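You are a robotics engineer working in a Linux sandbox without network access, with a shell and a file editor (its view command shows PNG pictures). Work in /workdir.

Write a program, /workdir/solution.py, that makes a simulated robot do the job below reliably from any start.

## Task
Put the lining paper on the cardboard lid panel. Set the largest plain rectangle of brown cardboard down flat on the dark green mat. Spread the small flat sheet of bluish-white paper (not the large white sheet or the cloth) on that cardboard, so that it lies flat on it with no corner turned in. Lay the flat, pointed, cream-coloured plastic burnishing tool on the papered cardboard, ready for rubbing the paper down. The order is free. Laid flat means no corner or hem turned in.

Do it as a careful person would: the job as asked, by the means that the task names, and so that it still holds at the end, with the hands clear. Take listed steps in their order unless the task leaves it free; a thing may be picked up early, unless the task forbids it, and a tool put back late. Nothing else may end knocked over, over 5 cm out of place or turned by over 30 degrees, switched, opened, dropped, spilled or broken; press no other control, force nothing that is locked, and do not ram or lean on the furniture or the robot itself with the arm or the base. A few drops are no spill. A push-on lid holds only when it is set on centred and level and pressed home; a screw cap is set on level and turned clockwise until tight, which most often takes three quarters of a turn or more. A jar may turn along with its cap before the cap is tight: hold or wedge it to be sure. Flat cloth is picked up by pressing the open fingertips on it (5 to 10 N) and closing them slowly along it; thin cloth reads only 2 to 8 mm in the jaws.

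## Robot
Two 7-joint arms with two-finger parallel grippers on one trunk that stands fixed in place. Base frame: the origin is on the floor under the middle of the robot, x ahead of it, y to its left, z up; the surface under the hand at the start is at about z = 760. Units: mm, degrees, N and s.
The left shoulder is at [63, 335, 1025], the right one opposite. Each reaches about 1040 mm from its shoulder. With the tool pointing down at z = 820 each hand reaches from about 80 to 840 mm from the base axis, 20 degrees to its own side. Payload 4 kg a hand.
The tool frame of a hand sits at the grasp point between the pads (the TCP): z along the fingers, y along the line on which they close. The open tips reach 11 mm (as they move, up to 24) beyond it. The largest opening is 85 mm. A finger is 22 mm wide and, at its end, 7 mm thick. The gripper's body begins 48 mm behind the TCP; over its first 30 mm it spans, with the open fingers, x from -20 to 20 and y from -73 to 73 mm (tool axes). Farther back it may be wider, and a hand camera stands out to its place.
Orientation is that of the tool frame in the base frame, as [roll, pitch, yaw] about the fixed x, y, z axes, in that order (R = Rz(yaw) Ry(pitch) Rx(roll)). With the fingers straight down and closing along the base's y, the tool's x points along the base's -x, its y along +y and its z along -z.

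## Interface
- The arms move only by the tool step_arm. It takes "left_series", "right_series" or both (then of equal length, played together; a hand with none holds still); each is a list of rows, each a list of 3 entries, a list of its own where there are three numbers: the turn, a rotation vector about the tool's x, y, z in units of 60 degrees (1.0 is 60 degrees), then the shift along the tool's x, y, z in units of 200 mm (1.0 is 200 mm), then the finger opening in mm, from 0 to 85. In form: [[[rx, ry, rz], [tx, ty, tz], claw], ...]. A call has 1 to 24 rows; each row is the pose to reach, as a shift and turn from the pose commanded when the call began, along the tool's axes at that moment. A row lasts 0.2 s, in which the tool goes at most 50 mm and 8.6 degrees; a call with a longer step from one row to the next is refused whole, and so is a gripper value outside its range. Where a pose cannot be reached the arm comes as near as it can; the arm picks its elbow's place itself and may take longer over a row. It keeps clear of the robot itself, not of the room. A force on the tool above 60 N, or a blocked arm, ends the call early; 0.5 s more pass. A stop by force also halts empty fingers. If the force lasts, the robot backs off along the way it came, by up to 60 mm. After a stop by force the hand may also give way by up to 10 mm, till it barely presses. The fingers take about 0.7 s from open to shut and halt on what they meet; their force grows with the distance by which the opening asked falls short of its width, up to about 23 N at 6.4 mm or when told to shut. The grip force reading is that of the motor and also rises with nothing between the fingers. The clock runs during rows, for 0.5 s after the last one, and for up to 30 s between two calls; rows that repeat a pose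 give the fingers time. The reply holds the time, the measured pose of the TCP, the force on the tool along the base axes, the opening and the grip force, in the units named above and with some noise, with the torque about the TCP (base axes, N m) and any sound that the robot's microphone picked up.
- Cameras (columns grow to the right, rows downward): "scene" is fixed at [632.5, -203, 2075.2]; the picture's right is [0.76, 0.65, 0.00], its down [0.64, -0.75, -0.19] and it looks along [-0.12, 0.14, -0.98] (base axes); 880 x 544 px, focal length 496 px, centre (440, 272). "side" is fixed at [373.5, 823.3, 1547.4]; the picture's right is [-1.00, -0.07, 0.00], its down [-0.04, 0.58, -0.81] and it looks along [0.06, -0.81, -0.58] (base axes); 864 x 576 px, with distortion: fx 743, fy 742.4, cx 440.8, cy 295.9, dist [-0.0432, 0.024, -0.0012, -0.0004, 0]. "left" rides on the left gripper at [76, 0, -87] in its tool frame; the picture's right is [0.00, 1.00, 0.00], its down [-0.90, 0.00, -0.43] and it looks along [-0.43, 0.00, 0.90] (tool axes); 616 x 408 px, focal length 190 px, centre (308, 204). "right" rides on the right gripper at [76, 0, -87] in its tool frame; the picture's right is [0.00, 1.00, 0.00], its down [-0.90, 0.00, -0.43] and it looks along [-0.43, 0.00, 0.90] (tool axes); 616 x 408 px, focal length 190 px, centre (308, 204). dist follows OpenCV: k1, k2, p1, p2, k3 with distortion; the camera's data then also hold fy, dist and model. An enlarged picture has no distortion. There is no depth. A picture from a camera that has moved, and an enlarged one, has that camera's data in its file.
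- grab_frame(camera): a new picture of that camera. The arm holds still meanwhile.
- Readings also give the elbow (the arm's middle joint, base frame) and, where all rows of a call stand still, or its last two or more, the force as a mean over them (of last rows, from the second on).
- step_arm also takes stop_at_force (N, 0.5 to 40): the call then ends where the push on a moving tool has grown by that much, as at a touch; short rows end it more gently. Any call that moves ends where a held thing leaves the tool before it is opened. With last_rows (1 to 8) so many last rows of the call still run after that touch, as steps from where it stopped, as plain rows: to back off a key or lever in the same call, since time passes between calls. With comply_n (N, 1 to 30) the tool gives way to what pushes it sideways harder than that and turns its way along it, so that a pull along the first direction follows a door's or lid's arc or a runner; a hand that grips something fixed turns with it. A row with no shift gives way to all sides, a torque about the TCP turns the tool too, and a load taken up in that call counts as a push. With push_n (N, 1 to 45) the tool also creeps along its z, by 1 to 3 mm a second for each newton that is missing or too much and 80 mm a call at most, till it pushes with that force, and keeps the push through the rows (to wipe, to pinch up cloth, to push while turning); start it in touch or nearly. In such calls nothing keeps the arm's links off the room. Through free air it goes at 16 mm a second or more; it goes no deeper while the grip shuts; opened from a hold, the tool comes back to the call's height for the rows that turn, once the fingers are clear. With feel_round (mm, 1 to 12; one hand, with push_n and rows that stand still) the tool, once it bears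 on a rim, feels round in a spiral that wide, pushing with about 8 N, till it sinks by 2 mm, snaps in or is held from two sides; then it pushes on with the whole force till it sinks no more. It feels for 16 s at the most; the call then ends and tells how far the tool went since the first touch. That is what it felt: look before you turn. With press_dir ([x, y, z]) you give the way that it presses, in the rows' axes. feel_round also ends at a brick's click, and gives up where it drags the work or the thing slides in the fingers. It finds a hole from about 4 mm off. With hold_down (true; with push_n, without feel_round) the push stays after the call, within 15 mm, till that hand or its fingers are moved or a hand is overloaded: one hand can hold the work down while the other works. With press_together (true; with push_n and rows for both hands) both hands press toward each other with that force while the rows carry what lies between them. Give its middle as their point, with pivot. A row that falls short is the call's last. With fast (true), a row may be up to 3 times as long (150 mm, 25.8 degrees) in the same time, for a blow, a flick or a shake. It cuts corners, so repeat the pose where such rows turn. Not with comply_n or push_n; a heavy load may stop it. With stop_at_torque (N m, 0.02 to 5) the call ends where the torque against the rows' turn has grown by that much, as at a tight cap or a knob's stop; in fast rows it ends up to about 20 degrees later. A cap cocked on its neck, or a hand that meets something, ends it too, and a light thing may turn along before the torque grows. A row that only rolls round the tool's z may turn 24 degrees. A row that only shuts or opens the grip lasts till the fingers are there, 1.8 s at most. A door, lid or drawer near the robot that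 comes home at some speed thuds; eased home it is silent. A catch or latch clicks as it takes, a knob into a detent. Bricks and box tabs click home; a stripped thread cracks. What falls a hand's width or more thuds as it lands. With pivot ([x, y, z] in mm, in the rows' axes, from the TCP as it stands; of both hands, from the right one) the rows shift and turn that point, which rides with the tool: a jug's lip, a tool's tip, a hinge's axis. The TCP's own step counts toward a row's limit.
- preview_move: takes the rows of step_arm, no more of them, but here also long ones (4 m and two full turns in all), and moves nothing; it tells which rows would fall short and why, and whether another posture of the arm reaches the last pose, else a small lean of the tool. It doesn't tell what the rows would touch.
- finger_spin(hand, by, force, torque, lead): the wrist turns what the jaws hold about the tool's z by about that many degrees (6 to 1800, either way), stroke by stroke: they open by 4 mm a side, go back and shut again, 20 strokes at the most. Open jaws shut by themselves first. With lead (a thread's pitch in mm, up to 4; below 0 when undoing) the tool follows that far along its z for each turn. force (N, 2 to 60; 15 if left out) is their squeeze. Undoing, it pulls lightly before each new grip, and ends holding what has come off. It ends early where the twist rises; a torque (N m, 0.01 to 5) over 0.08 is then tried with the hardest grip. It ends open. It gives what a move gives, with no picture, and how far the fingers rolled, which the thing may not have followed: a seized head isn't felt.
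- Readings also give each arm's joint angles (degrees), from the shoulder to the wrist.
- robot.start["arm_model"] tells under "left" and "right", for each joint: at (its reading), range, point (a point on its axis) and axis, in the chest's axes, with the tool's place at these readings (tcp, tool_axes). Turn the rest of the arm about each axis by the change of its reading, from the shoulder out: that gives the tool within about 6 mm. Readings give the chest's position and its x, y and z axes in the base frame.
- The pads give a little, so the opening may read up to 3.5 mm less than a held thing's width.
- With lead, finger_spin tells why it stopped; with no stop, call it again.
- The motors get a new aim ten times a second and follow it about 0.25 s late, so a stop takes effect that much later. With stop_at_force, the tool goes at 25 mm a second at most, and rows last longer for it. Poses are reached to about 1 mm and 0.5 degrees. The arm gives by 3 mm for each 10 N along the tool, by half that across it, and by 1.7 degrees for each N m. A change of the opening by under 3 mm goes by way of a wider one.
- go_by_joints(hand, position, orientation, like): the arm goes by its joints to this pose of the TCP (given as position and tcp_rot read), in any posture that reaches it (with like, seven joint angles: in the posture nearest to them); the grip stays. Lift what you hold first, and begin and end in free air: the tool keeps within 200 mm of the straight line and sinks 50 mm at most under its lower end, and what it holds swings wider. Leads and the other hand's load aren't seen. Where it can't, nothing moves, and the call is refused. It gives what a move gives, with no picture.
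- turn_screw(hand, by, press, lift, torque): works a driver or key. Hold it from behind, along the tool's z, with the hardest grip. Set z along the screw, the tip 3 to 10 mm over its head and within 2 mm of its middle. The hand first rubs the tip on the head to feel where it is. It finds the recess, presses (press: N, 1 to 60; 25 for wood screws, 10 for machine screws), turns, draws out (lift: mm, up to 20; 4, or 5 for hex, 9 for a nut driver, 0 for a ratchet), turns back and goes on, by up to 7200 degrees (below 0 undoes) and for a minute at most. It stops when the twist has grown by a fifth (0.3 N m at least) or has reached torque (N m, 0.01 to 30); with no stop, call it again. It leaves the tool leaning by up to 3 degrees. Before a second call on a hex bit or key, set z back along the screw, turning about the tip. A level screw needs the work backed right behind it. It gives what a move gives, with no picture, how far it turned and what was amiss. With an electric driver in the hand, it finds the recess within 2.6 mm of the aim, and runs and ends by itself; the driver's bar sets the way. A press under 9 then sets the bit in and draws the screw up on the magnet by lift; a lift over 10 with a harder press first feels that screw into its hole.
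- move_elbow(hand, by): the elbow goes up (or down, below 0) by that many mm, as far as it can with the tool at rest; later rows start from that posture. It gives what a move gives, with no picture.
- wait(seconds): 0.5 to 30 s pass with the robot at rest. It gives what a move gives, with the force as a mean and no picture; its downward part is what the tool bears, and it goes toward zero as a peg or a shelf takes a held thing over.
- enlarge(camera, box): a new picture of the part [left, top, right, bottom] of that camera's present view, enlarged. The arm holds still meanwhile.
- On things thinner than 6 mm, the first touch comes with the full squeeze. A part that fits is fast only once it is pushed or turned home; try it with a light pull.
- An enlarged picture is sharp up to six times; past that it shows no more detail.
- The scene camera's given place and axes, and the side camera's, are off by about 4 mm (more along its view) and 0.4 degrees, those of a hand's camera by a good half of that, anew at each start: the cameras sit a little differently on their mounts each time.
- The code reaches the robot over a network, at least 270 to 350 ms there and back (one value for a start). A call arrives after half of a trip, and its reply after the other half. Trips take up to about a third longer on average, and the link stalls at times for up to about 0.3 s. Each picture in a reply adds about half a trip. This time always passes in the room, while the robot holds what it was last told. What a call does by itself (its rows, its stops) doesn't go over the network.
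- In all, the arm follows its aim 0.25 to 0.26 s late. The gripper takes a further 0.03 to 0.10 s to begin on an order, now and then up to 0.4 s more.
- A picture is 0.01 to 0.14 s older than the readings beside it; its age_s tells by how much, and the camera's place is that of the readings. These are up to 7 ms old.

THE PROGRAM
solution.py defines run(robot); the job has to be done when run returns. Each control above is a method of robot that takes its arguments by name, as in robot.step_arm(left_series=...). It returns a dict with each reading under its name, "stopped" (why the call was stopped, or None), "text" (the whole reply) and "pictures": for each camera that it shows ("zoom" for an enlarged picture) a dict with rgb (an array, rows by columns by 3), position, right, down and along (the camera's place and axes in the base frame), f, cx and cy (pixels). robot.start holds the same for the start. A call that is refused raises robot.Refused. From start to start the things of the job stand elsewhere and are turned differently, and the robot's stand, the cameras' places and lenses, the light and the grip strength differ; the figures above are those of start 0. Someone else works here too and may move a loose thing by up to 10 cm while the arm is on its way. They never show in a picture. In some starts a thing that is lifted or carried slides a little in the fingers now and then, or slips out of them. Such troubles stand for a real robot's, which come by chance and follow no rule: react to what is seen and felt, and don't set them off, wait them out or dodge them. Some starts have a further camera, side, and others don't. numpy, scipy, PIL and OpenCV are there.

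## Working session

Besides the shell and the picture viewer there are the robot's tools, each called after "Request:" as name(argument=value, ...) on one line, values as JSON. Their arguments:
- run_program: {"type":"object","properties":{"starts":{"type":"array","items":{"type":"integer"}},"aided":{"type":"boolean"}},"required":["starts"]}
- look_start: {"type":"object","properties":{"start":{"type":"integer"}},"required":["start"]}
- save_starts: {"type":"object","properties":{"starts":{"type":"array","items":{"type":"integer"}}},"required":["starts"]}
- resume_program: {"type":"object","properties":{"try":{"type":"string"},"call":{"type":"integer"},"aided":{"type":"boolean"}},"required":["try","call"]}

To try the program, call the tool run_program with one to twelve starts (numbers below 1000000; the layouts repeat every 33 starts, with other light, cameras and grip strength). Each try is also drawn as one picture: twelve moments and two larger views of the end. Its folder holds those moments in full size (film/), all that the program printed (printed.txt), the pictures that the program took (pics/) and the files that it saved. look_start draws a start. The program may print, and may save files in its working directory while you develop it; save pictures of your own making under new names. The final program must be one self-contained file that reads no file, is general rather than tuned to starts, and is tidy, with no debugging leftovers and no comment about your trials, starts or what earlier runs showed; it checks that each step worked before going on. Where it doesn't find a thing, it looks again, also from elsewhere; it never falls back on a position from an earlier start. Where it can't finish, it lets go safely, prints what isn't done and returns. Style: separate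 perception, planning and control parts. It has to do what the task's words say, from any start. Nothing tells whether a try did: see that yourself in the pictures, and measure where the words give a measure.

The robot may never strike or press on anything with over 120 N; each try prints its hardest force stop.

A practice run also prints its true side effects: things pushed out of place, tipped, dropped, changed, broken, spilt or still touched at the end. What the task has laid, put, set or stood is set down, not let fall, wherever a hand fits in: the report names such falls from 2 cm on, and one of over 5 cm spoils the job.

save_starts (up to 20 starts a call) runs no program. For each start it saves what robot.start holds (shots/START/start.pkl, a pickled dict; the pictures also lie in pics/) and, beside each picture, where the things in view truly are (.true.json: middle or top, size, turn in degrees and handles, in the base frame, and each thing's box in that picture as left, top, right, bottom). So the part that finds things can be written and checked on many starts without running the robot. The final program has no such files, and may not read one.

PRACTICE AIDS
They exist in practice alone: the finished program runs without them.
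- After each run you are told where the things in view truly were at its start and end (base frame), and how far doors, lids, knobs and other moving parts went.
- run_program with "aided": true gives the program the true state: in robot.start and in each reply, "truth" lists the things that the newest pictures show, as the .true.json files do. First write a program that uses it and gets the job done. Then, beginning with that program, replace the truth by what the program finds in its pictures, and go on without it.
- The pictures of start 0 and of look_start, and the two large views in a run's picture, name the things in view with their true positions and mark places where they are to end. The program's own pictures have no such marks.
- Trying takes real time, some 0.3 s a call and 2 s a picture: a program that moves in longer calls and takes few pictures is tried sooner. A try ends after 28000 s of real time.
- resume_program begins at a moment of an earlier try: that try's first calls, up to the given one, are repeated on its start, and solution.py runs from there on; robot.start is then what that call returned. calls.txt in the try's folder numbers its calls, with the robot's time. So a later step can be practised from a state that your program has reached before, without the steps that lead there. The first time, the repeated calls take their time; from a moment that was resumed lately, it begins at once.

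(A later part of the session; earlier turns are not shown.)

Request:
run_program(starts=[15,16,17,20,25,4,27,28,0,3,1,2], aided=true)

```text
start 15: the program ran to its end; ended at 312 s after 158 calls; force stops 0; side effects: none; picture: runs/016_start15/film.png
truly, at the start (base frame, mm): lid panel middle [519.0, 180.0, 909.0], turned 0.0 degrees; craft mat middle [829.0, -114.0, 764.0], turned -90.0 degrees; lining paper middle [510.0, -150.0, 760.0]; lid panel top [519.0, 180.0, 911.0], turned 0.0 degrees; burnisher middle [355.0, -337.0, 764.0], turned -96.0 degrees; keepsake box lid middle [547.0, 180.0, 888.0], turned to -0.0 degrees (shut 0.0, open 110.0); keepsake box middle [551.0, 180.0, 822.0], turned -90.0 degrees
truly, at the end (base frame, mm): lid panel middle [809.0, -154.0, 767.0], turned -91.0 degrees; craft mat middle [829.0, -114.0, 764.0], turned -90.0 degrees; lining paper middle [810.0, -154.0, 769.0]; lid panel top [809.0, -154.0, 768.0], turned -91.0 degrees; burnisher middle [815.0, -148.0, 773.0], turned 48.0 degrees; foam strip middle [664.0, -63.0, 761.0], turned 84.0 degrees; desk pad middle [857.0, -113.0, 768.0], turned -90.0 degrees; straightedge middle [746.0, -339.0, 761.0], turned 174.0 degrees; cardboard offcut middle [699.0, -409.0, 761.0], turned -90.0 degrees; glitter lid middle [921.0, -380.0, 829.0], turned -90.0 degrees; white paint cap middle [682.0, -479.0, 824.0], turned 130.0 degrees; trinket box middle [921.0, -375.0, 797.0], turned -90.0 degrees; lime paint cap middle [654.0, -477.0, 806.0], turned 140.0 degrees; paint bottle middle [682.0, -479.0, 793.0], turned 130.0 degrees; red lid middle [787.0, -494.0, 826.0], turned -90.0 degrees; bow middle [539.0, -412.0, 765.0], turned -95.0 degrees
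truly, parts that move: keepsake box lid turns from 0 (shut) to 110 (open) degrees: -0 at the start, -0 to -0 on the way, -0 at the end; punch lever turns from 0 (shut) to 26 (open) degrees: -0 at the start, -0 to -0 on the way, -0 at the end; keepsake box drawer slides from 0 (shut) to 95 (open) mm: -0 at the start, -0 to -0 on the way, 0 at the end
Trouble: the right hand was stopped: stopped in row 3 (right hand): what was held has left the fingers.
Done: the panel is on the mat, the paper on the panel and the burnisher on the paper.

start 16: the program ran to its end; ended at 340 s after 185 calls; force stops 0; side effects: none; picture: runs/016_start16/film.png
truly, at the start (base frame, mm): lid panel middle [519.0, 230.0, 909.0], turned 0.0 degrees; craft mat middle [829.0, -64.0, 764.0], turned -90.0 degrees; lining paper middle [510.0, -100.0, 760.0]; lid panel top [519.0, 230.0, 911.0], turned 0.0 degrees; burnisher middle [466.0, -374.0, 764.0], turned 77.0 degrees; keepsake box lid middle [547.0, 230.0, 888.0], turned to -0.0 degrees (shut 0.0, open 110.0); keepsake box middle [551.0, 230.0, 822.0], turned -90.0 degrees; keepsake box drawer middle [533.0, 230.0, 782.0], slid to -0.0 (shut 0.0, open 95.0)
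truly, at the end (base frame, mm): lid panel middle [811.0, -118.0, 767.0], turned -91.0 degrees; craft mat middle [829.0, -64.0, 764.0], turned -90.0 degrees; lining paper middle [810.0, -119.0, 769.0]; lid panel top [811.0, -118.0, 768.0], turned -91.0 degrees; burnisher middle [815.0, -115.0, 773.0], turned 47.0 degrees; foam strip middle [664.0, -13.0, 761.0], turned 84.0 degrees; straightedge middle [746.0, -289.0, 761.0], turned 174.0 degrees; desk pad middle [857.0, -63.0, 768.0], turned -90.0 degrees; cardboard offcut middle [699.0, -359.0, 761.0], turned -90.0 degrees; glitter lid middle [921.0, -330.0, 829.0], turned -90.0 degrees; white paint cap middle [682.0, -429.0, 824.0], turned 130.0 degrees; trinket box middle [921.0, -325.0, 797.0], turned -90.0 degrees; lime paint cap middle [654.0, -427.0, 806.0], turned 140.0 degrees; paint bottle middle [682.0, -429.0, 793.0], turned 130.0 degrees; red lid middle [787.0, -444.0, 826.0], turned -90.0 degrees; paint bottle middle [654.0, -427.0, 784.0], turned 140.0 degrees
truly, parts that move: keepsake box lid turns from 0 (shut) to 110 (open) degrees: -0 at the start, -0 to -0 on the way, -0 at the end; keepsake box drawer slides from 0 (shut) to 95 (open) mm: -0 at the start, -0 to -0 on the way, 0 at the end; punch lever turns from 0 (shut) to 26 (open) degrees: -0 at the start, -0 to -0 on the way, -0 at the end
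Trouble: the right hand was stopped: stopped in row 3 (right hand): what was held has left the fingers.
Trouble: the panel is not seen where it should be.
Done: the panel is on the mat, the paper on the panel and the burnisher on the paper.

start 17: the program ran to its end; ended at 266 s after 141 calls; force stops 0; side effects: lid panel was dropped, not set down; picture: runs/016_start17/film.png
truly, at the start (base frame, mm): lid panel middle [519.0, 230.0, 909.0], turned 0.0 degrees; craft mat middle [829.0, -64.0, 764.0], turned -90.0 degrees; lining paper middle [510.0, -100.0, 760.0]; lid panel top [519.0, 230.0, 911.0], turned 0.0 degrees; burnisher middle [317.0, -312.0, 764.0], turned -35.0 degrees; keepsake box lid middle [547.0, 230.0, 888.0], turned to -0.0 degrees (shut 0.0, open 110.0); keepsake box middle [551.0, 230.0, 822.0], turned -90.0 degrees; keepsake box drawer middle [533.0, 230.0, 782.0], slid to -0.0 (shut 0.0, open 95.0)
truly, at the end (base frame, mm): lid panel middle [803.0, -101.0, 767.0], turned -82.0 degrees; craft mat middle [829.0, -64.0, 764.0], turned -90.0 degrees; lining paper middle [805.0, -105.0, 769.0]; lid panel top [803.0, -101.0, 768.0], turned -82.0 degrees; burnisher middle [799.0, -111.0, 773.0], turned -124.0 degrees; foam strip middle [664.0, -13.0, 761.0], turned 84.0 degrees; straightedge middle [746.0, -289.0, 761.0], turned 174.0 degrees; desk pad middle [857.0, -63.0, 768.0], turned -90.0 degrees; cardboard offcut middle [699.0, -359.0, 761.0], turned -90.0 degrees; glitter lid middle [921.0, -330.0, 829.0], turned -90.0 degrees; white paint cap middle [682.0, -429.0, 824.0], turned 130.0 degrees; lime paint cap middle [654.0, -427.0, 806.0], turned 140.0 degrees; trinket box middle [921.0, -325.0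, 797.0], turned -90.0 degrees; paint bottle middle [682.0, -429.0, 793.0], turned 130.0 degrees; red lid middle [787.0, -444.0, 826.0], turned -90.0 degrees; bow middle [539.0, -362.0, 765.0], turned -95.0 degrees
truly, parts that move: keepsake box lid turns from 0 (shut) to 110 (open) degrees: -0 at the start, -0 to -0 on the way, -0 at the end; keepsake box drawer slides from 0 (shut) to 95 (open) mm: -0 at the start, -0 to -0 on the way, 0 at the end; punch lever turns from 0 (shut) to 26 (open) degrees: -0 at the start, -0 to -0 on the way, -0 at the end
Trouble: the right hand was stopped: stopped in row 3 (right hand): what was held has left the fingers.
Done: the panel is on the mat, the paper on the panel and the burnisher on the paper.

start 20: the program ran to its end; ended at 262 s after 148 calls; force stops 0; side effects: none; picture: runs/016_start20/film.png
truly, at the start (base frame, mm): lid panel middle [569.0, 230.0, 909.0], turned 0.0 degrees; craft mat middle [879.0, -64.0, 764.0], turned -90.0 degrees; lining paper middle [560.0, -100.0, 760.0]; lid panel top [569.0, 230.0, 911.0], turned 0.0 degrees; burnisher middle [499.0, -376.0, 764.0], turned 79.0 degrees; keepsake box lid middle [597.0, 230.0, 888.0], turned to -0.0 degrees (shut 0.0, open 110.0); keepsake box middle [601.0, 230.0, 822.0], turned -90.0 degrees; keepsake box drawer middle [583.0, 230.0, 782.0], slid to -0.0 (shut 0.0, open 95.0)
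truly, at the end (base frame, mm): lid panel middle [861.0, -108.0, 767.0], turned -90.0 degrees; craft mat middle [879.0, -64.0, 764.0], turned -90.0 degrees; lining paper middle [847.0, -105.0, 769.0]; lid panel top [861.0, -108.0, 768.0], turned -90.0 degrees; burnisher middle [853.0, -98.0, 773.0], turned 50.0 degrees; foam strip middle [714.0, -13.0, 761.0], turned 84.0 degrees; straightedge middle [796.0, -289.0, 761.0], turned 174.0 degrees; desk pad middle [907.0, -63.0, 768.0], turned -90.0 degrees; cardboard offcut middle [749.0, -359.0, 761.0], turned -90.0 degrees; glitter lid middle [971.0, -330.0, 829.0], turned -90.0 degrees; white paint cap middle [732.0, -429.0, 824.0], turned 130.0 degrees; lime paint cap middle [704.0, -427.0, 806.0], turned 140.0 degrees; trinket box middle [971.0, -325.0, 797.0], turned -90.0 degrees; paint bottle middle [732.0, -429.0, 793.0], turned 130.0 degrees; bow middle [589.0, -362.0, 765.0], turned -95.0 degrees; paint bottle middle [704.0, -427.0, 784.0], turned 140.0 degrees
truly, parts that move: keepsake box lid turns from 0 (shut) to 110 (open) degrees: -0 at the start, -0 to -0 on the way, -0 at the end; keepsake box drawer slides from 0 (shut) to 95 (open) mm: -0 at the start, -0 to -0 on the way, 0 at the end
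Trouble: the right hand was stopped: stopped in row 3 (right hand): what was held has left the fingers.
Done: the panel is on the mat, the paper on the panel and the burnisher on the paper.

start 25: the program ran to its end; ended at 268 s after 140 calls; force stops 0; side effects: none; picture: runs/016_start25/film.png
truly, at the start (base frame, mm): lid panel middle [519.0, 280.0, 909.0], turned 0.0 degrees; craft mat middle [829.0, -14.0, 764.0], turned -90.0 degrees; lining paper middle [510.0, -50.0, 760.0]; lid panel top [519.0, 280.0, 911.0], turned 0.0 degrees; burnisher middle [447.0, -367.0, 764.0], turned -107.0 degrees; keepsake box lid middle [547.0, 280.0, 888.0], turned to -0.0 degrees (shut 0.0, open 110.0); keepsake box middle [551.0, 280.0, 822.0], turned -90.0 degrees; keepsake box drawer middle [533.0, 280.0, 782.0], slid to -0.0 (shut 0.0, open 95.0)
truly, at the end (base frame, mm): lid panel middle [809.0, -58.0, 767.0], turned -90.0 degrees; craft mat middle [829.0, -14.0, 764.0], turned -90.0 degrees; lining paper middle [805.0, -54.0, 769.0]; lid panel top [809.0, -58.0, 768.0], turned -90.0 degrees; burnisher middle [805.0, -48.0, 773.0], turned 50.0 degrees; foam strip middle [664.0, 37.0, 761.0], turned 84.0 degrees; straightedge middle [746.0, -239.0, 761.0], turned 174.0 degrees; desk pad middle [857.0, -13.0, 768.0], turned -90.0 degrees; cardboard offcut middle [699.0, -309.0, 761.0], turned -90.0 degrees; glitter lid middle [921.0, -280.0, 829.0], turned -90.0 degrees; white paint cap middle [682.0, -379.0, 824.0], turned 130.0 degrees; lime paint cap middle [654.0, -377.0, 806.0], turned 140.0 degrees; trinket box middle [921.0, -275.0, 797.0], turned -90.0 degrees; paint bottle middle [682.0, -379.0, 793.0], turned 130.0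 degrees; red lid middle [787.0, -394.0, 826.0], turned -90.0 degrees; bow middle [539.0, -312.0, 765.0], turned -95.0 degrees
truly, parts that move: keepsake box lid turns from 0 (shut) to 110 (open) degrees: -0 at the start, -0 to -0 on the way, -0 at the end; keepsake box drawer slides from 0 (shut) to 95 (open) mm: -0 at the start, -0 to -0 on the way, 0 at the end
Trouble: the right hand was stopped: stopped in row 3 (right hand): what was held has left the fingers.
Done: the panel is on the mat, the paper on the panel and the burnisher on the paper.

start 4: the program ran to its end; ended at 383 s after 207 calls; force stops 0; side effects: none; picture: runs/016_start4/film.png
truly, at the start (base frame, mm): lid panel middle [519.0, 230.0, 909.0], turned 0.0 degrees; craft mat middle [829.0, -64.0, 764.0], turned -90.0 degrees; lining paper middle [510.0, -100.0, 760.0]; lid panel top [519.0, 230.0, 911.0], turned 0.0 degrees; burnisher middle [416.0, -385.0, 764.0], turned -146.0 degrees; keepsake box lid middle [547.0, 230.0, 888.0], turned to -0.0 degrees (shut 0.0, open 110.0); keepsake box middle [551.0, 230.0, 822.0], turned -90.0 degrees; keepsake box drawer middle [533.0, 230.0, 782.0], slid to -0.0 (shut 0.0, open 95.0)
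truly, at the end (base frame, mm): lid panel middle [810.0, -108.0, 767.0], turned -90.0 degrees; craft mat middle [829.0, -64.0, 764.0], turned -90.0 degrees; lining paper middle [806.0, -110.0, 769.0]; lid panel top [810.0, -108.0, 768.0], turned -90.0 degrees; burnisher middle [806.0, -111.0, 773.0], turned 51.0 degrees; foam strip middle [643.0, -32.0, 761.0], turned 96.0 degrees; straightedge middle [746.0, -289.0, 761.0], turned 174.0 degrees; desk pad middle [857.0, -63.0, 768.0], turned -90.0 degrees; cardboard offcut middle [699.0, -359.0, 761.0], turned -90.0 degrees; glitter lid middle [921.0, -330.0, 829.0], turned -90.0 degrees; white paint cap middle [682.0, -429.0, 824.0], turned 130.0 degrees; lime paint cap middle [654.0, -427.0, 806.0], turned 140.0 degrees; trinket box middle [921.0, -325.0, 797.0], turned -90.0 degrees; paint bottle middle [682.0, -429.0, 793.0], turned 130.0 degrees; red lid middle [787.0, -444.0, 826.0], turned -90.0 degrees; paint bottle middle [654.0, -427.0, 784.0], turned 140.0 degrees
truly, parts that move: keepsake box lid turns from 0 (shut) to 110 (open) degrees: -0 at the start, -0 to -0 on the way, -0 at the end; keepsake box drawer slides from 0 (shut) to 95 (open) mm: -0 at the start, -0 to -0 on the way, 0 at the end; punch lever turns from 0 (shut) to 26 (open) degrees: -0 at the start, -0 to -0 on the way, -0 at the end
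Trouble: the right hand was stopped: stopped in row 3 (right hand): what was held has left the fingers.
Done: the panel is on the mat, the paper on the panel and the burnisher on the paper.

start 27: the program ran to its end; ended at 281 s after 142 calls; force stops 0; side effects: none; picture: runs/016_start27/film.png
truly, at the start (base frame, mm): lid panel middle [469.0, 280.0, 909.0], turned 0.0 degrees; craft mat middle [779.0, -14.0, 764.0], turned -90.0 degrees; lining paper middle [460.0, -50.0, 760.0]; lid panel top [469.0, 280.0, 911.0], turned 0.0 degrees; burnisher middle [338.0, -230.0, 764.0], turned 113.0 degrees; keepsake box lid middle [497.0, 280.0, 888.0], turned to -0.0 degrees (shut 0.0, open 110.0); keepsake box middle [501.0, 280.0, 822.0], turned -90.0 degrees; keepsake box drawer middle [483.0, 280.0, 782.0], slid to -0.0 (shut 0.0, open 95.0); foam strip middle [614.0, 37.0, 761.0], turned 84.0 degrees
truly, at the end (base frame, mm): lid panel middle [762.0, -49.0, 767.0], turned -90.0 degrees; craft mat middle [779.0, -14.0, 764.0], turned -90.0 degrees; lining paper middle [763.0, -50.0, 769.0]; lid panel top [762.0, -49.0, 768.0], turned -90.0 degrees; burnisher middle [757.0, -54.0, 773.0], turned -133.0 degrees; foam strip middle [614.0, 37.0, 761.0], turned 84.0 degrees; straightedge middle [696.0, -239.0, 761.0], turned 174.0 degrees; desk pad middle [807.0, -13.0, 768.0], turned -90.0 degrees; glitter lid middle [871.0, -280.0, 829.0], turned -90.0 degrees; cardboard offcut middle [649.0, -309.0, 761.0], turned -90.0 degrees; white paint cap middle [632.0, -379.0, 824.0], turned 130.0 degrees; trinket box middle [871.0, -275.0, 797.0], turned -90.0 degrees; lime paint cap middle [604.0, -377.0, 806.0], turned 140.0 degrees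; keepsake box lid middle [497.0, 280.0, 888.0], turned to -0.0 degrees (shut 0.0, open 110.0); red lid middle [737.0, -394.0, 826.0], turned -90.0 degrees; paint bottle middle [632.0, -379.0, 793.0], turned 130.0 degrees
truly, parts that move: keepsake box lid turns from 0 (shut) to 110 (open) degrees: -0 at the start, -0 to -0 on the way, -0 at the end; keepsake box drawer slides from 0 (shut) to 95 (open) mm: -0 at the start, -0 to -0 on the way, 0 at the end
Trouble: the right hand was stopped: stopped in row 3 (right hand): what was held has left the fingers.
Done: the panel is on the mat, the paper on the panel and the burnisher on the paper.

start 28: the program ran to its end; ended at 277 s after 148 calls; force stops 0; side effects: burnisher was dropped, not set down; picture: runs/016_start28/film.png
truly, at the start (base frame, mm): lid panel middle [469.0, 180.0, 909.0], turned 0.0 degrees; craft mat middle [779.0, -114.0, 764.0], turned -90.0 degrees; lining paper middle [460.0, -150.0, 760.0]; lid panel top [469.0, 180.0, 911.0], turned 0.0 degrees; burnisher middle [426.0, -312.0, 764.0], turned -79.0 degrees; keepsake box lid middle [497.0, 180.0, 888.0], turned to -0.0 degrees (shut 0.0, open 110.0); keepsake box middle [501.0, 180.0, 822.0], turned -90.0 degrees; keepsake box drawer middle [483.0, 180.0, 782.0], slid to -0.0 (shut 0.0, open 95.0)
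truly, at the end (base frame, mm): lid panel middle [763.0, -159.0, 767.0], turned -86.0 degrees; craft mat middle [779.0, -114.0, 764.0], turned -90.0 degrees; lining paper middle [762.0, -166.0, 769.0]; lid panel top [763.0, -159.0, 768.0], turned -86.0 degrees; burnisher middle [768.0, -158.0, 773.0], turned 54.0 degrees; foam strip middle [614.0, -63.0, 761.0], turned 84.0 degrees; straightedge middle [696.0, -339.0, 761.0], turned 174.0 degrees; desk pad middle [807.0, -113.0, 768.0], turned -90.0 degrees; cardboard offcut middle [649.0, -409.0, 761.0], turned -90.0 degrees; glitter lid middle [871.0, -380.0, 829.0], turned -90.0 degrees; white paint cap middle [632.0, -479.0, 824.0], turned 130.0 degrees; lime paint cap middle [604.0, -477.0, 806.0], turned 140.0 degrees; trinket box middle [871.0, -375.0, 797.0], turned -90.0 degrees; paint bottle middle [632.0, -479.0, 793.0], turned 130.0 degrees; red lid middle [737.0, -494.0, 826.0], turned -90.0 degrees; paint bottle middle [604.0, -477.0, 784.0], turned 140.0 degrees
truly, parts that move: keepsake box lid turns from 0 (shut) to 110 (open) degrees: -0 at the start, -0 to -0 on the way, -0 at the end; keepsake box drawer slides from 0 (shut) to 95 (open) mm: -0 at the start, -0 to -0 on the way, 0 at the end; punch lever turns from 0 (shut) to 26 (open) degrees: -0 at the start, -0 to -0 on the way, -0 at the end
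Trouble: the right hand was stopped: stopped in row 3 (right hand): what was held has left the fingers.
Done: the panel is on the mat, the paper on the panel and the burnisher on the paper.

start 0: the program ran to its end; ended at 262 s after 143 calls; force stops 0; side effects: none; picture: runs/016_start0/film.png
truly, at the start (base frame, mm): lid panel middle [469.0, 230.0, 909.0], turned 0.0 degrees; craft mat middle [779.0, -64.0, 764.0], turned -90.0 degrees; lining paper middle [460.0, -100.0, 760.0]; lid panel top [469.0, 230.0, 911.0], turned 0.0 degrees; burnisher middle [414.0, -480.0, 764.0], turned -77.0 degrees; keepsake box lid middle [497.0, 230.0, 888.0], turned to -0.0 degrees (shut 0.0, open 110.0); keepsake box middle [501.0, 230.0, 822.0], turned -90.0 degrees; keepsake box drawer middle [483.0, 230.0, 782.0], slid to -0.0 (shut 0.0, open 95.0)
truly, at the end (base frame, mm): lid panel middle [763.0, -105.0, 767.0], turned -90.0 degrees; craft mat middle [779.0, -64.0, 764.0], turned -90.0 degrees; lining paper middle [768.0, -106.0, 769.0]; lid panel top [763.0, -105.0, 768.0], turned -90.0 degrees; burnisher middle [768.0, -104.0, 773.0], turned 48.0 degrees; foam strip middle [614.0, -13.0, 761.0], turned 84.0 degrees; straightedge middle [696.0, -289.0, 761.0], turned 174.0 degrees; desk pad middle [807.0, -63.0, 768.0], turned -90.0 degrees; cardboard offcut middle [649.0, -359.0, 761.0], turned -90.0 degrees; glitter lid middle [871.0, -330.0, 829.0], turned -90.0 degrees; white paint cap middle [632.0, -429.0, 824.0], turned 130.0 degrees; trinket box middle [871.0, -325.0, 797.0], turned -90.0 degrees; lime paint cap middle [604.0, -427.0, 806.0], turned 140.0 degrees; paint bottle middle [632.0, -429.0, 793.0], turned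 130.0 degrees; red lid middle [737.0, -444.0, 826.0], turned -90.0 degrees; paint bottle middle [604.0, -427.0, 784.0], turned 140.0 degrees
truly, parts that move: keepsake box lid turns from 0 (shut) to 110 (open) degrees: -0 at the start, -0 to -0 on the way, -0 at the end; keepsake box drawer slides from 0 (shut) to 95 (open) mm: -0 at the start, -0 to -0 on the way, 0 at the end; punch lever turns from 0 (shut) to 26 (open) degrees: -0 at the start, -0 to -0 on the way, -0 at the end
Trouble: the paper has moved.
Done: the panel is on the mat, the paper on the panel and the burnisher on the paper.

start 3: the program ran to its end; ended at 234 s after 119 calls; force stops 0; side effects: none; picture: runs/016_start3/film.png
truly, at the start (base frame, mm): lid panel middle [519.0, 280.0, 909.0], turned 0.0 degrees; craft mat middle [829.0, -14.0, 764.0], turned -90.0 degrees; lining paper middle [510.0, -50.0, 760.0]; lid panel top [519.0, 280.0, 911.0], turned 0.0 degrees; burnisher middle [381.0, -340.0, 764.0], turned -33.0 degrees; keepsake box lid middle [547.0, 280.0, 888.0], turned to -0.0 degrees (shut 0.0, open 110.0); keepsake box middle [551.0, 280.0, 822.0], turned -90.0 degrees
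truly, at the end (base frame, mm): lid panel middle [805.0, -57.0, 767.0], turned -90.0 degrees; craft mat middle [829.0, -14.0, 764.0], turned -90.0 degrees; lining paper middle [802.0, -54.0, 769.0]; lid panel top [805.0, -57.0, 768.0], turned -90.0 degrees; burnisher middle [801.0, -57.0, 773.0], turned -132.0 degrees; foam strip middle [664.0, 37.0, 761.0], turned 84.0 degrees; straightedge middle [746.0, -239.0, 761.0], turned 174.0 degrees; desk pad middle [857.0, -13.0, 768.0], turned -90.0 degrees; cardboard offcut middle [699.0, -309.0, 761.0], turned -90.0 degrees; glitter lid middle [921.0, -280.0, 829.0], turned -90.0 degrees; white paint cap middle [682.0, -379.0, 824.0], turned 130.0 degrees; lime paint cap middle [654.0, -377.0, 806.0], turned 140.0 degrees; trinket box middle [921.0, -275.0, 797.0], turned -90.0 degrees; paint bottle middle [682.0, -379.0, 793.0], turned 130.0 degrees; red lid middle [787.0, -394.0, 826.0], turned -90.0 degrees; bow middle [539.0, -312.0, 765.0], turned -95.0 degrees
truly, parts that move: keepsake box lid turns from 0 (shut) to 110 (open) degrees: -0 at the start, -0 to -0 on the way, -0 at the end; keepsake box drawer slides from 0 (shut) to 95 (open) mm: -0 at the start, -0 to -0 on the way, 0 at the end
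Done: the panel is on the mat, the paper on the panel and the burnisher on the paper.

start 1: the program ran to its end; ended at 265 s after 135 calls; force stops 0; side effects: none; picture: runs/016_start1/film.png
truly, at the start (base frame, mm): lid panel middle [519.0, 280.0, 909.0], turned 0.0 degrees; craft mat middle [829.0, -14.0, 764.0], turned -90.0 degrees; lining paper middle [510.0, -50.0, 760.0]; lid panel top [519.0, 280.0, 911.0], turned 0.0 degrees; burnisher middle [306.0, -232.0, 764.0], turned -68.0 degrees; keepsake box lid middle [547.0, 280.0, 888.0], turned to -0.0 degrees (shut 0.0, open 110.0); keepsake box middle [551.0, 280.0, 822.0], turned -90.0 degrees; keepsake box drawer middle [533.0, 280.0, 782.0], slid to -0.0 (shut 0.0, open 95.0)
truly, at the end (base frame, mm): lid panel middle [808.0, -57.0, 767.0], turned -88.0 degrees; craft mat middle [829.0, -14.0, 764.0], turned -90.0 degrees; lining paper middle [808.0, -64.0, 769.0]; lid panel top [808.0, -57.0, 768.0], turned -88.0 degrees; burnisher middle [811.0, -65.0, 773.0], turned 51.0 degrees; straightedge middle [746.0, -239.0, 761.0], turned 174.0 degrees; foam strip middle [664.0, 37.0, 761.0], turned 84.0 degrees; desk pad middle [857.0, -13.0, 768.0], turned -90.0 degrees; cardboard offcut middle [699.0, -309.0, 761.0], turned -90.0 degrees; glitter lid middle [921.0, -280.0, 829.0], turned -90.0 degrees; white paint cap middle [682.0, -379.0, 824.0], turned 130.0 degrees; lime paint cap middle [654.0, -377.0, 806.0], turned 140.0 degrees; trinket box middle [921.0, -275.0, 797.0], turned -90.0 degrees; paint bottle middle [682.0, -379.0, 793.0], turned 130.0 degrees; red lid middle [787.0, -394.0, 826.0], turned -90.0 degrees; paint bottle middle [654.0, -377.0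, 784.0], turned 140.0 degrees
truly, parts that move: keepsake box lid turns from 0 (shut) to 110 (open) degrees: -0 at the start, -0 to -0 on the way, -0 at the end; keepsake box drawer slides from 0 (shut) to 95 (open) mm: -0 at the start, -0 to -0 on the way, 0 at the end
Done: the panel is on the mat, the paper on the panel and the burnisher on the paper.

start 2: the program ran to its end; ended at 260 s after 134 calls; force stops 0; side effects: none; picture: runs/016_start2/film.png
truly, at the start (base frame, mm): lid panel middle [469.0, 230.0, 909.0], turned 0.0 degrees; craft mat middle [779.0, -64.0, 764.0], turned -90.0 degrees; lining paper middle [460.0, -100.0, 760.0]; lid panel top [469.0, 230.0, 911.0], turned 0.0 degrees; burnisher middle [384.0, -280.0, 764.0], turned 15.0 degrees; keepsake box lid middle [497.0, 230.0, 888.0], turned to -0.0 degrees (shut 0.0, open 110.0)
truly, at the end (base frame, mm): lid panel middle [755.0, -106.0, 767.0], turned -91.0 degrees; craft mat middle [779.0, -64.0, 764.0], turned -90.0 degrees; lining paper middle [755.0, -108.0, 769.0]; lid panel top [755.0, -106.0, 768.0], turned -91.0 degrees; burnisher middle [749.0, -118.0, 773.0], turned -130.0 degrees; foam strip middle [614.0, -13.0, 761.0], turned 84.0 degrees; straightedge middle [696.0, -289.0, 761.0], turned 174.0 degrees; desk pad middle [807.0, -63.0, 768.0], turned -90.0 degrees; cardboard offcut middle [649.0, -359.0, 761.0], turned -90.0 degrees; glitter lid middle [871.0, -330.0, 829.0], turned -90.0 degrees; white paint cap middle [632.0, -429.0, 824.0], turned 130.0 degrees; lime paint cap middle [604.0, -427.0, 806.0], turned 140.0 degrees; trinket box middle [871.0, -325.0, 797.0], turned -90.0 degrees; paint bottle middle [632.0,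 -429.0, 793.0], turned 130.0 degrees; red lid middle [737.0, -444.0, 826.0], turned -90.0 degrees; bow middle [489.0, -362.0, 765.0], turned -95.0 degrees
truly, parts that move: keepsake box lid turns from 0 (shut) to 110 (open) degrees: -0 at the start, -0 to -0 on the way, -0 at the end; punch lever turns from 0 (shut) to 26 (open) degrees: -0 at the start, -0 to -0 on the way, -0 at the end; keepsake box drawer slides from 0 (shut) to 95 (open) mm: -0 at the start, -0 to -0 on the way, 0 at the end
Done: the panel is on the mat, the paper on the panel and the burnisher on the paper.
```

```bash
cd /workdir && ls && cat dev/build.sh && cat src/a_head.py src/c_plan.py
```

```text
__pycache__
dev
final.py
pics
runs
shots
solution.py
src
start0
#!/bin/bash
cd /workdir; cat src/a_head.py src/b_perc.py src/c_plan.py src/d_ctrl.py src/e_job.py > final.py
cp final.py solution.py; for f in "$@"; do cat dev/$f.py >> solution.py; done; python3 -m py_compile solution.py && wc -l final.py
"""Set the lid panel on the mat, the lining paper on the panel and the burnisher on the paper.

The right hand does the work; the left hand and the scene camera only watch.
Lengths are in mm, angles in degrees and forces in N, all in the base frame.
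"""

from collections import namedtuple

import cv2
import numpy as np
from numpy.lib.stride_tricks import sliding_window_view
from scipy import ndimage, sparse
from scipy.sparse.csgraph import dijkstra
from scipy.spatial.transform import Rotation

TABLE_Z = 760.0
WORK_AREA = (150.0, 1080.0, -760.0, 640.0)      # x and y limits of what is searched
SHOULDER = {"left": np.array([63.0, 335.0, 1025.0]), "right": np.array([63.0, -335.0, 1025.0])}
WRIST_TO_TCP = 310.0
FINGER_HALF_WIDTH = 11.0
FINGER_THICKNESS = 7.0
UP = np.array([0.0, 0.0, 1.0])


class Trouble(Exception):
    """A step did not work; the hand must get clear and the scene be looked at again."""


# ======================================================================================
# Geometry
# ======================================================================================

def sin(angle):
    return np.sin(np.radians(angle))


def cos(angle):
    return np.cos(np.radians(angle))


def wrap(angle, period=360.0):
    return (angle + period / 2) % period - period / 2


def azimuth(vector):
    return float(np.degrees(np.arctan2(vector[1], vector[0])))


def unit(vectors):
    return vectors / np.linalg.norm(vectors, axis=-1, keepdims=True)


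def yawed(angle):
    return Rotation.from_euler("z", angle, degrees=True).as_matrix()


class Pose:
    """A position p with axes R (as columns)."""

    def __init__(self, p, R=np.eye(3)):
        self.p = np.array(p, float)
        self.R = np.array(R, float)

    def __matmul__(self, other):
        return Pose(self.p + self.R @ other.p, self.R @ other.R)

    def inverse(self):
        return Pose(-self.R.T @ self.p, self.R.T)

    def apply(self, points):
        return self.p + np.asarray(points, float) @ self.R.T

    def shifted(self, shift):
        return Pose(self.p + shift, self.R)

    def turned(self, angle):
        """The pose turned about its own z."""
        return Pose(self.p, self.R @ yawed(angle))

    def facing(self, heading):
        """This pose or its half turn, whichever has its x nearer to the heading."""
        return self if abs(wrap(self.yaw - heading)) <= 90 else self.turned(180)

    def offset_to(self, other):
        """Distance and angle to another pose."""
        turn = Rotation.from_matrix(self.R.T @ other.R).magnitude()
        return np.linalg.norm(other.p - self.p), np.degrees(turn)

    def agrees_with(self, other, distance, angle):
        shift, turn = self.offset_to(other)
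        return shift <= distance and turn <= angle

    def towards(self, other, share):
        turn = Rotation.from_matrix(self.R.T @ other.R).as_rotvec()
        return Pose(self.p + share * (other.p - self.p),
                    self.R @ Rotation.from_rotvec(share * turn).as_matrix())

    @property
    def yaw(self):
        return azimuth(self.R[:, 0])


def downward(heading, lean=0.0):
    """Tool axes, fingers down and leaning to the heading, with the camera on that side."""
    return yawed(heading) @ np.array([[cos(lean), 0, sin(lean)], [0, -1, 0], [sin(lean), 0, -cos(lean)]])


def sideways(heading, pitch=0.0):
    """Tool axes, one finger above the other, pointing to the heading and pitched down."""
    return yawed(heading) @ np.array([[0, -sin(pitch), cos(pitch)], [-1, 0, 0], [0, -cos(pitch), -sin(pitch)]])


def wrist_of(tool):
    return tool.p - WRIST_TO_TCP * tool.R[:, 2]


def finger_reach(opening):
    """How far the fingertips, which swing on an arc, stand beyond the TCP."""
    return np.sqrt(57.5 ** 2 - (opening / 2 - 5.5) ** 2) - 33.0


# ======================================================================================
# Planning
#
# A "grip" is a frame on the long side of a sheet where the fingers take it:
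# its x points into the sheet and its z is the sheet's normal.
# ======================================================================================

BITE = {PANEL: 30.0, PAPER: 22.0}           # how far the fingertips reach in over a sheet
SCOOP_LIFT = {PANEL: 42.0, PAPER: 25.0}     # how high a side is lifted before the fingers close on it
OVERHANG = 52.0             # how far a sheet is slid out over the table's edge
SCOOP_GAP = 22.0            # from the table's edge to the middle of the finger that goes under it
SCOOP_Y = 200.0             # where along the edge the right wrist has room to scoop
DRAG_OPENING = 70.0
BURNISHER_OPENING = 50.0

Posture = namedtuple("Posture", "pose joints")
FINGERS_DOWN = Posture(Pose([417, -163, 989], downward(-20)), [25, 15, 0, 100, 0, 65, -45])
FINGERS_SIDEWAYS = Posture(Pose([701, -29, 1157], sideways(25, 5)), [25, 25, 0, 110, 0, -40, -90])
LEFT_HAND_POST = Pose([480, 480, 1180], downward(-55, 45))
LOOKOUTS = ([420, -400, TABLE_Z], [720, -100, TABLE_Z], [400, 0, TABLE_Z])


def posture_for(tool):
    return FINGERS_SIDEWAYS if abs(tool.R[2, 1]) > 0.5 else FINGERS_DOWN


def bearing(point, hand="right"):
    return azimuth(point - SHOULDER[hand])


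def stretch(tool):
    return np.linalg.norm(wrist_of(tool) - SHOULDER["right"])


def within_reach(tool, hand="right"):
    """The pose shifted level until the wrist is neither cramped nor overstretched."""
    arm = wrist_of(tool) - SHOULDER[hand]
    out = np.linalg.norm(arm[:2])
    nearest, farthest = (np.sqrt(max(length ** 2 - arm[2] ** 2, 170 ** 2)) for length in (320, 700))
    return tool.shifted((np.clip(out, nearest, farthest) / out - 1) * arm * [1, 1, 0])


def backed_off(tool, distance):
    return tool @ Pose([0, 0, -distance])


def viewpoint(target, distance=240.0, hand="right"):
    """A pose from which the hand's camera sees the target well."""
    lean = np.interp(np.linalg.norm((target - SHOULDER[hand])[:2]), [480, 700], [0, 25])
    return within_reach(backed_off(Pose(target, downward(bearing(target, hand), lean)), distance), hand)


def swing(start, goal, hand, roll_joint):
    """Waypoints between two fingers-down poses; the wrist goes straight and never winds up."""
    wrists = [wrist_of(tool) for tool in (start, goal)]
    bearings = [bearing(wrist, hand) for wrist in wrists]
    leans = [np.degrees(np.arcsin(tool.R[2, 0])) for tool in (start, goal)]
    twist = roll_joint if hand == "right" else -roll_joint
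    twist += wrap(start.yaw - bearings[0] - twist)
    turn = wrap(goal.yaw - bearings[1]) - twist + wrap(bearings[1] - bearings[0])
    waypoints = []
    for share in np.linspace(0, 1, int(abs(turn) / 30) + 2)[1:]:
        axes = downward(start.yaw + share * turn, leans[0] + share * (leans[1] - leans[0]))
        waypoints.append(Pose(wrists[0] + share * (wrists[1] - wrists[0]) + WRIST_TO_TCP * axes[:, 2], axes))
    return waypoints


def held_at(grip, offset, pitch):
    """The sideways tool pose with the TCP at an offset from the grip."""
    return grip @ Pose(offset, sideways(0, pitch))


def lower_finger_at(frame, offset, pitch, opening, bite=0.0):
    """The sideways tool pose that has the lower pad, so far behind its tip, at an offset in the frame."""
    return held_at(frame, offset, pitch) @ Pose([0, -opening / 2, bite - finger_reach(opening)])


def plan_panel_place(mat):
    """The place on the mat, with a good margin all round, that is nearest to the right shoulder."""
    offsets = grid_over((-90, 91, -70, 71), 3, 0).reshape(-1, 3)
    margins = MAT.depth_inside(mat, mat.apply(offsets[:, None] + PANEL.corners)).min(1)
    spots = mat.apply(offsets[margins > 27])
    return Pose(spots[np.linalg.norm(spots - SHOULDER["right"], axis=1).argmin()], mat.R)


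def plan_raised_grip(panel):
    """A grip on the long side that faces the right arm, towards the end that stands highest."""
    sides = [panel @ Pose([0, -s * PANEL.half[1], 0], yawed(90 * s)) for s in (1, -1)]
    side = min(sides, key=lambda grip: abs(wrap(grip.yaw - 45)))
    return max((side @ Pose([0, shift, 0]) for shift in (80, -80)), key=lambda grip: grip.p[2] - 0.03 * grip.p[0])


def plan_set_down(sheet, grip, goal, creep):
    """Where the grip must go for the sheet to come to lie at the goal; it creeps on as it is let go."""
    in_sheet = sheet.inverse() @ grip
    options = [goal.turned(angle) @ in_sheet @ Pose([-creep, 0, 0]) for angle in (0, 180)]
    return min(options, key=lambda option: abs(wrap(option.yaw - bearing(goal.p))))


def plan_overhang(thing, edge):
    """The pose in which a sheet sticks out over the table's edge, ready to be scooped up."""
    along = edge.inverse().apply([edge.p[0], SCOOP_Y + thing.half[1], TABLE_Z])[1]
    return edge @ Pose([thing.half[0] - OVERHANG, along, thing.thickness / 2])


def plan_scoop(thing, pose, edge):
    """The grip on the overhanging right side of a sheet, or None if the sheet does not lie ready."""
    sheet = edge.inverse() @ pose.facing(edge.yaw)
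    corner = sheet.apply([-thing.half[0], -thing.half[1], 0])
    along = corner[1] + (-SCOOP_GAP - corner[0]) * sheet.R[1, 0] / sheet.R[0, 0]
    grip = edge @ Pose([-SCOOP_GAP, along, thing.thickness / 2], yawed(90))
    ready = abs(corner[0] + OVERHANG) < 12 and abs(sheet.yaw) < 10 and abs(grip.p[1] - SCOOP_Y) < 35
    return grip if ready else None


def cheapest_path(cost, first, last):
    """The cells, as flat indices, of the cheapest way over a grid."""
    index = np.arange(cost.size).reshape(cost.shape)
    pairs = [(index[:, :-1], index[:, 1:], 1), (index[:-1], index[1:], 1),
             (index[:-1, :-1], index[1:, 1:], 2 ** 0.5), (index[:-1, 1:], index[1:, :-1], 2 ** 0.5)]
    a, b = (np.concatenate([pair[k].ravel() for pair in pairs]) for k in (0, 1))
    lengths = np.concatenate([np.full(cells.size, length) for cells, _, length in pairs])
    graph = sparse.csr_matrix((lengths * (cost.flat[a] + cost.flat[b]), (a, b)), shape=(cost.size,) * 2)
    _, onward = dijkstra(graph, directed=False, indices=index[last], return_predecessors=True)
    path = [index[first]]
    while onward[path[-1]] >= 0:
        path.append(onward[path[-1]])


def plan_route(table, thing, start, goal):
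    """Poses in which a sheet slides round the clutter to the table's edge, turning where there is room."""
    start = start.facing(goal.yaw + 20)
    clearance = table.clearance()
    cost = 1 + (np.maximum(thing.radius + 25 - clearance, 0) / 10) ** 2 + 1000 * (table.inland < 72)
    gate = goal.apply([max(78 - thing.half[0] + OVERHANG, 0), 0, 0])
    cells = cheapest_path(cost, table.cell_of(start.p), table.cell_of(gate))
    points = ndimage.gaussian_filter1d(table.points.reshape(-1, 3)[cells], 5, axis=0, mode="nearest")
    points[:, 2] = start.p[2]
    room = np.cumsum(np.clip(clearance.flat[cells] - thing.radius, 2, 30))
    yaws = start.yaw + wrap(goal.yaw - start.yaw) * room / room[-1]
    return [start] + [Pose(p, yawed(yaw)) for p, yaw in zip(points[3::3], yaws[3::3])] + [Pose(gate, goal.R), goal]


def fingertips_on(point, heading, lean, opening):
    """The fingers-down tool pose in which the fingertips just touch a point of a level surface."""
    return Pose(point, downward(heading, lean)) @ Pose([FINGER_HALF_WIDTH * (lean > 0), 0, -finger_reach(opening)])


def fingers_round(burnisher, heading, lean):
    """The tool pose with the open fingertips on the surface on either side of the burnisher's middle."""
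    spot = burnisher.p + yawed(heading) @ [-2, 0, -BURNISHER.thickness / 2]
    return fingertips_on(spot, heading, lean, BURNISHER_OPENING)


def awkwardness(tool):
    """A cost that grows as a fingers-down pose nears the right arm's limits."""
    twist = wrap(tool.yaw - bearing(wrist_of(tool)))
    return 2 * max(300 - stretch(tool), 0) + 5 * max(stretch(tool) - 705, 0) + max(abs(twist) - 140, 0)


def plan_burnisher_moves(burnisher, goal, table):
    """Pairs of tool poses to take the burnisher and to lay it at the goal, the best first."""
    clearance = table.clearance()
    moves = []
    for lean in (25, 35, 45):
        place = fingers_round(goal, goal.yaw, lean)
        for heading in (burnisher.yaw, burnisher.yaw + 180):
            pick = fingers_round(burnisher, heading, lean)
            under_hand = pick.apply([(76, 0, -87), (0, 0, -150), (0, 0, -WRIST_TO_TCP)])
            clutter = sum(max(60 - clearance[table.cell_of(point)], 0) for point in under_hand)
            moves.append((awkwardness(pick) + awkwardness(place) + 2 * lean + clutter / 3, pick, place))
    return [(pick, place) for _, pick, place in sorted(moves, key=lambda move: move[0])]


def plan_burnisher_place(paper):
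    """Along that diagonal of the paper which points away from the right shoulder."""
    diagonals = [paper.turned(azimuth(corner)) for corner in PAPER.corners]
    return min(diagonals, key=lambda pose: abs(wrap(pose.yaw - bearing(paper.p))))


def plan_parking(table):
    """A free place on the table from which the burnisher is easily taken again."""
    room = np.minimum(table.clearance(), table.inland)
    spots = [(room[i, j], table.points[i, j]) for i, j in np.argwhere(room > BURNISHER.radius) if i % 4 == j % 4 == 0]
    options = [(free, Pose(spot, yawed(heading))) for free, spot in spots for heading in range(-90, 91, 45)]
    if not options:
        raise Trouble("there is no free place for the burnisher")
    return min(options, key=lambda o: awkwardness(fingers_round(o[1], o[1].yaw, 25)) - min(o[0], 120))[1]
```

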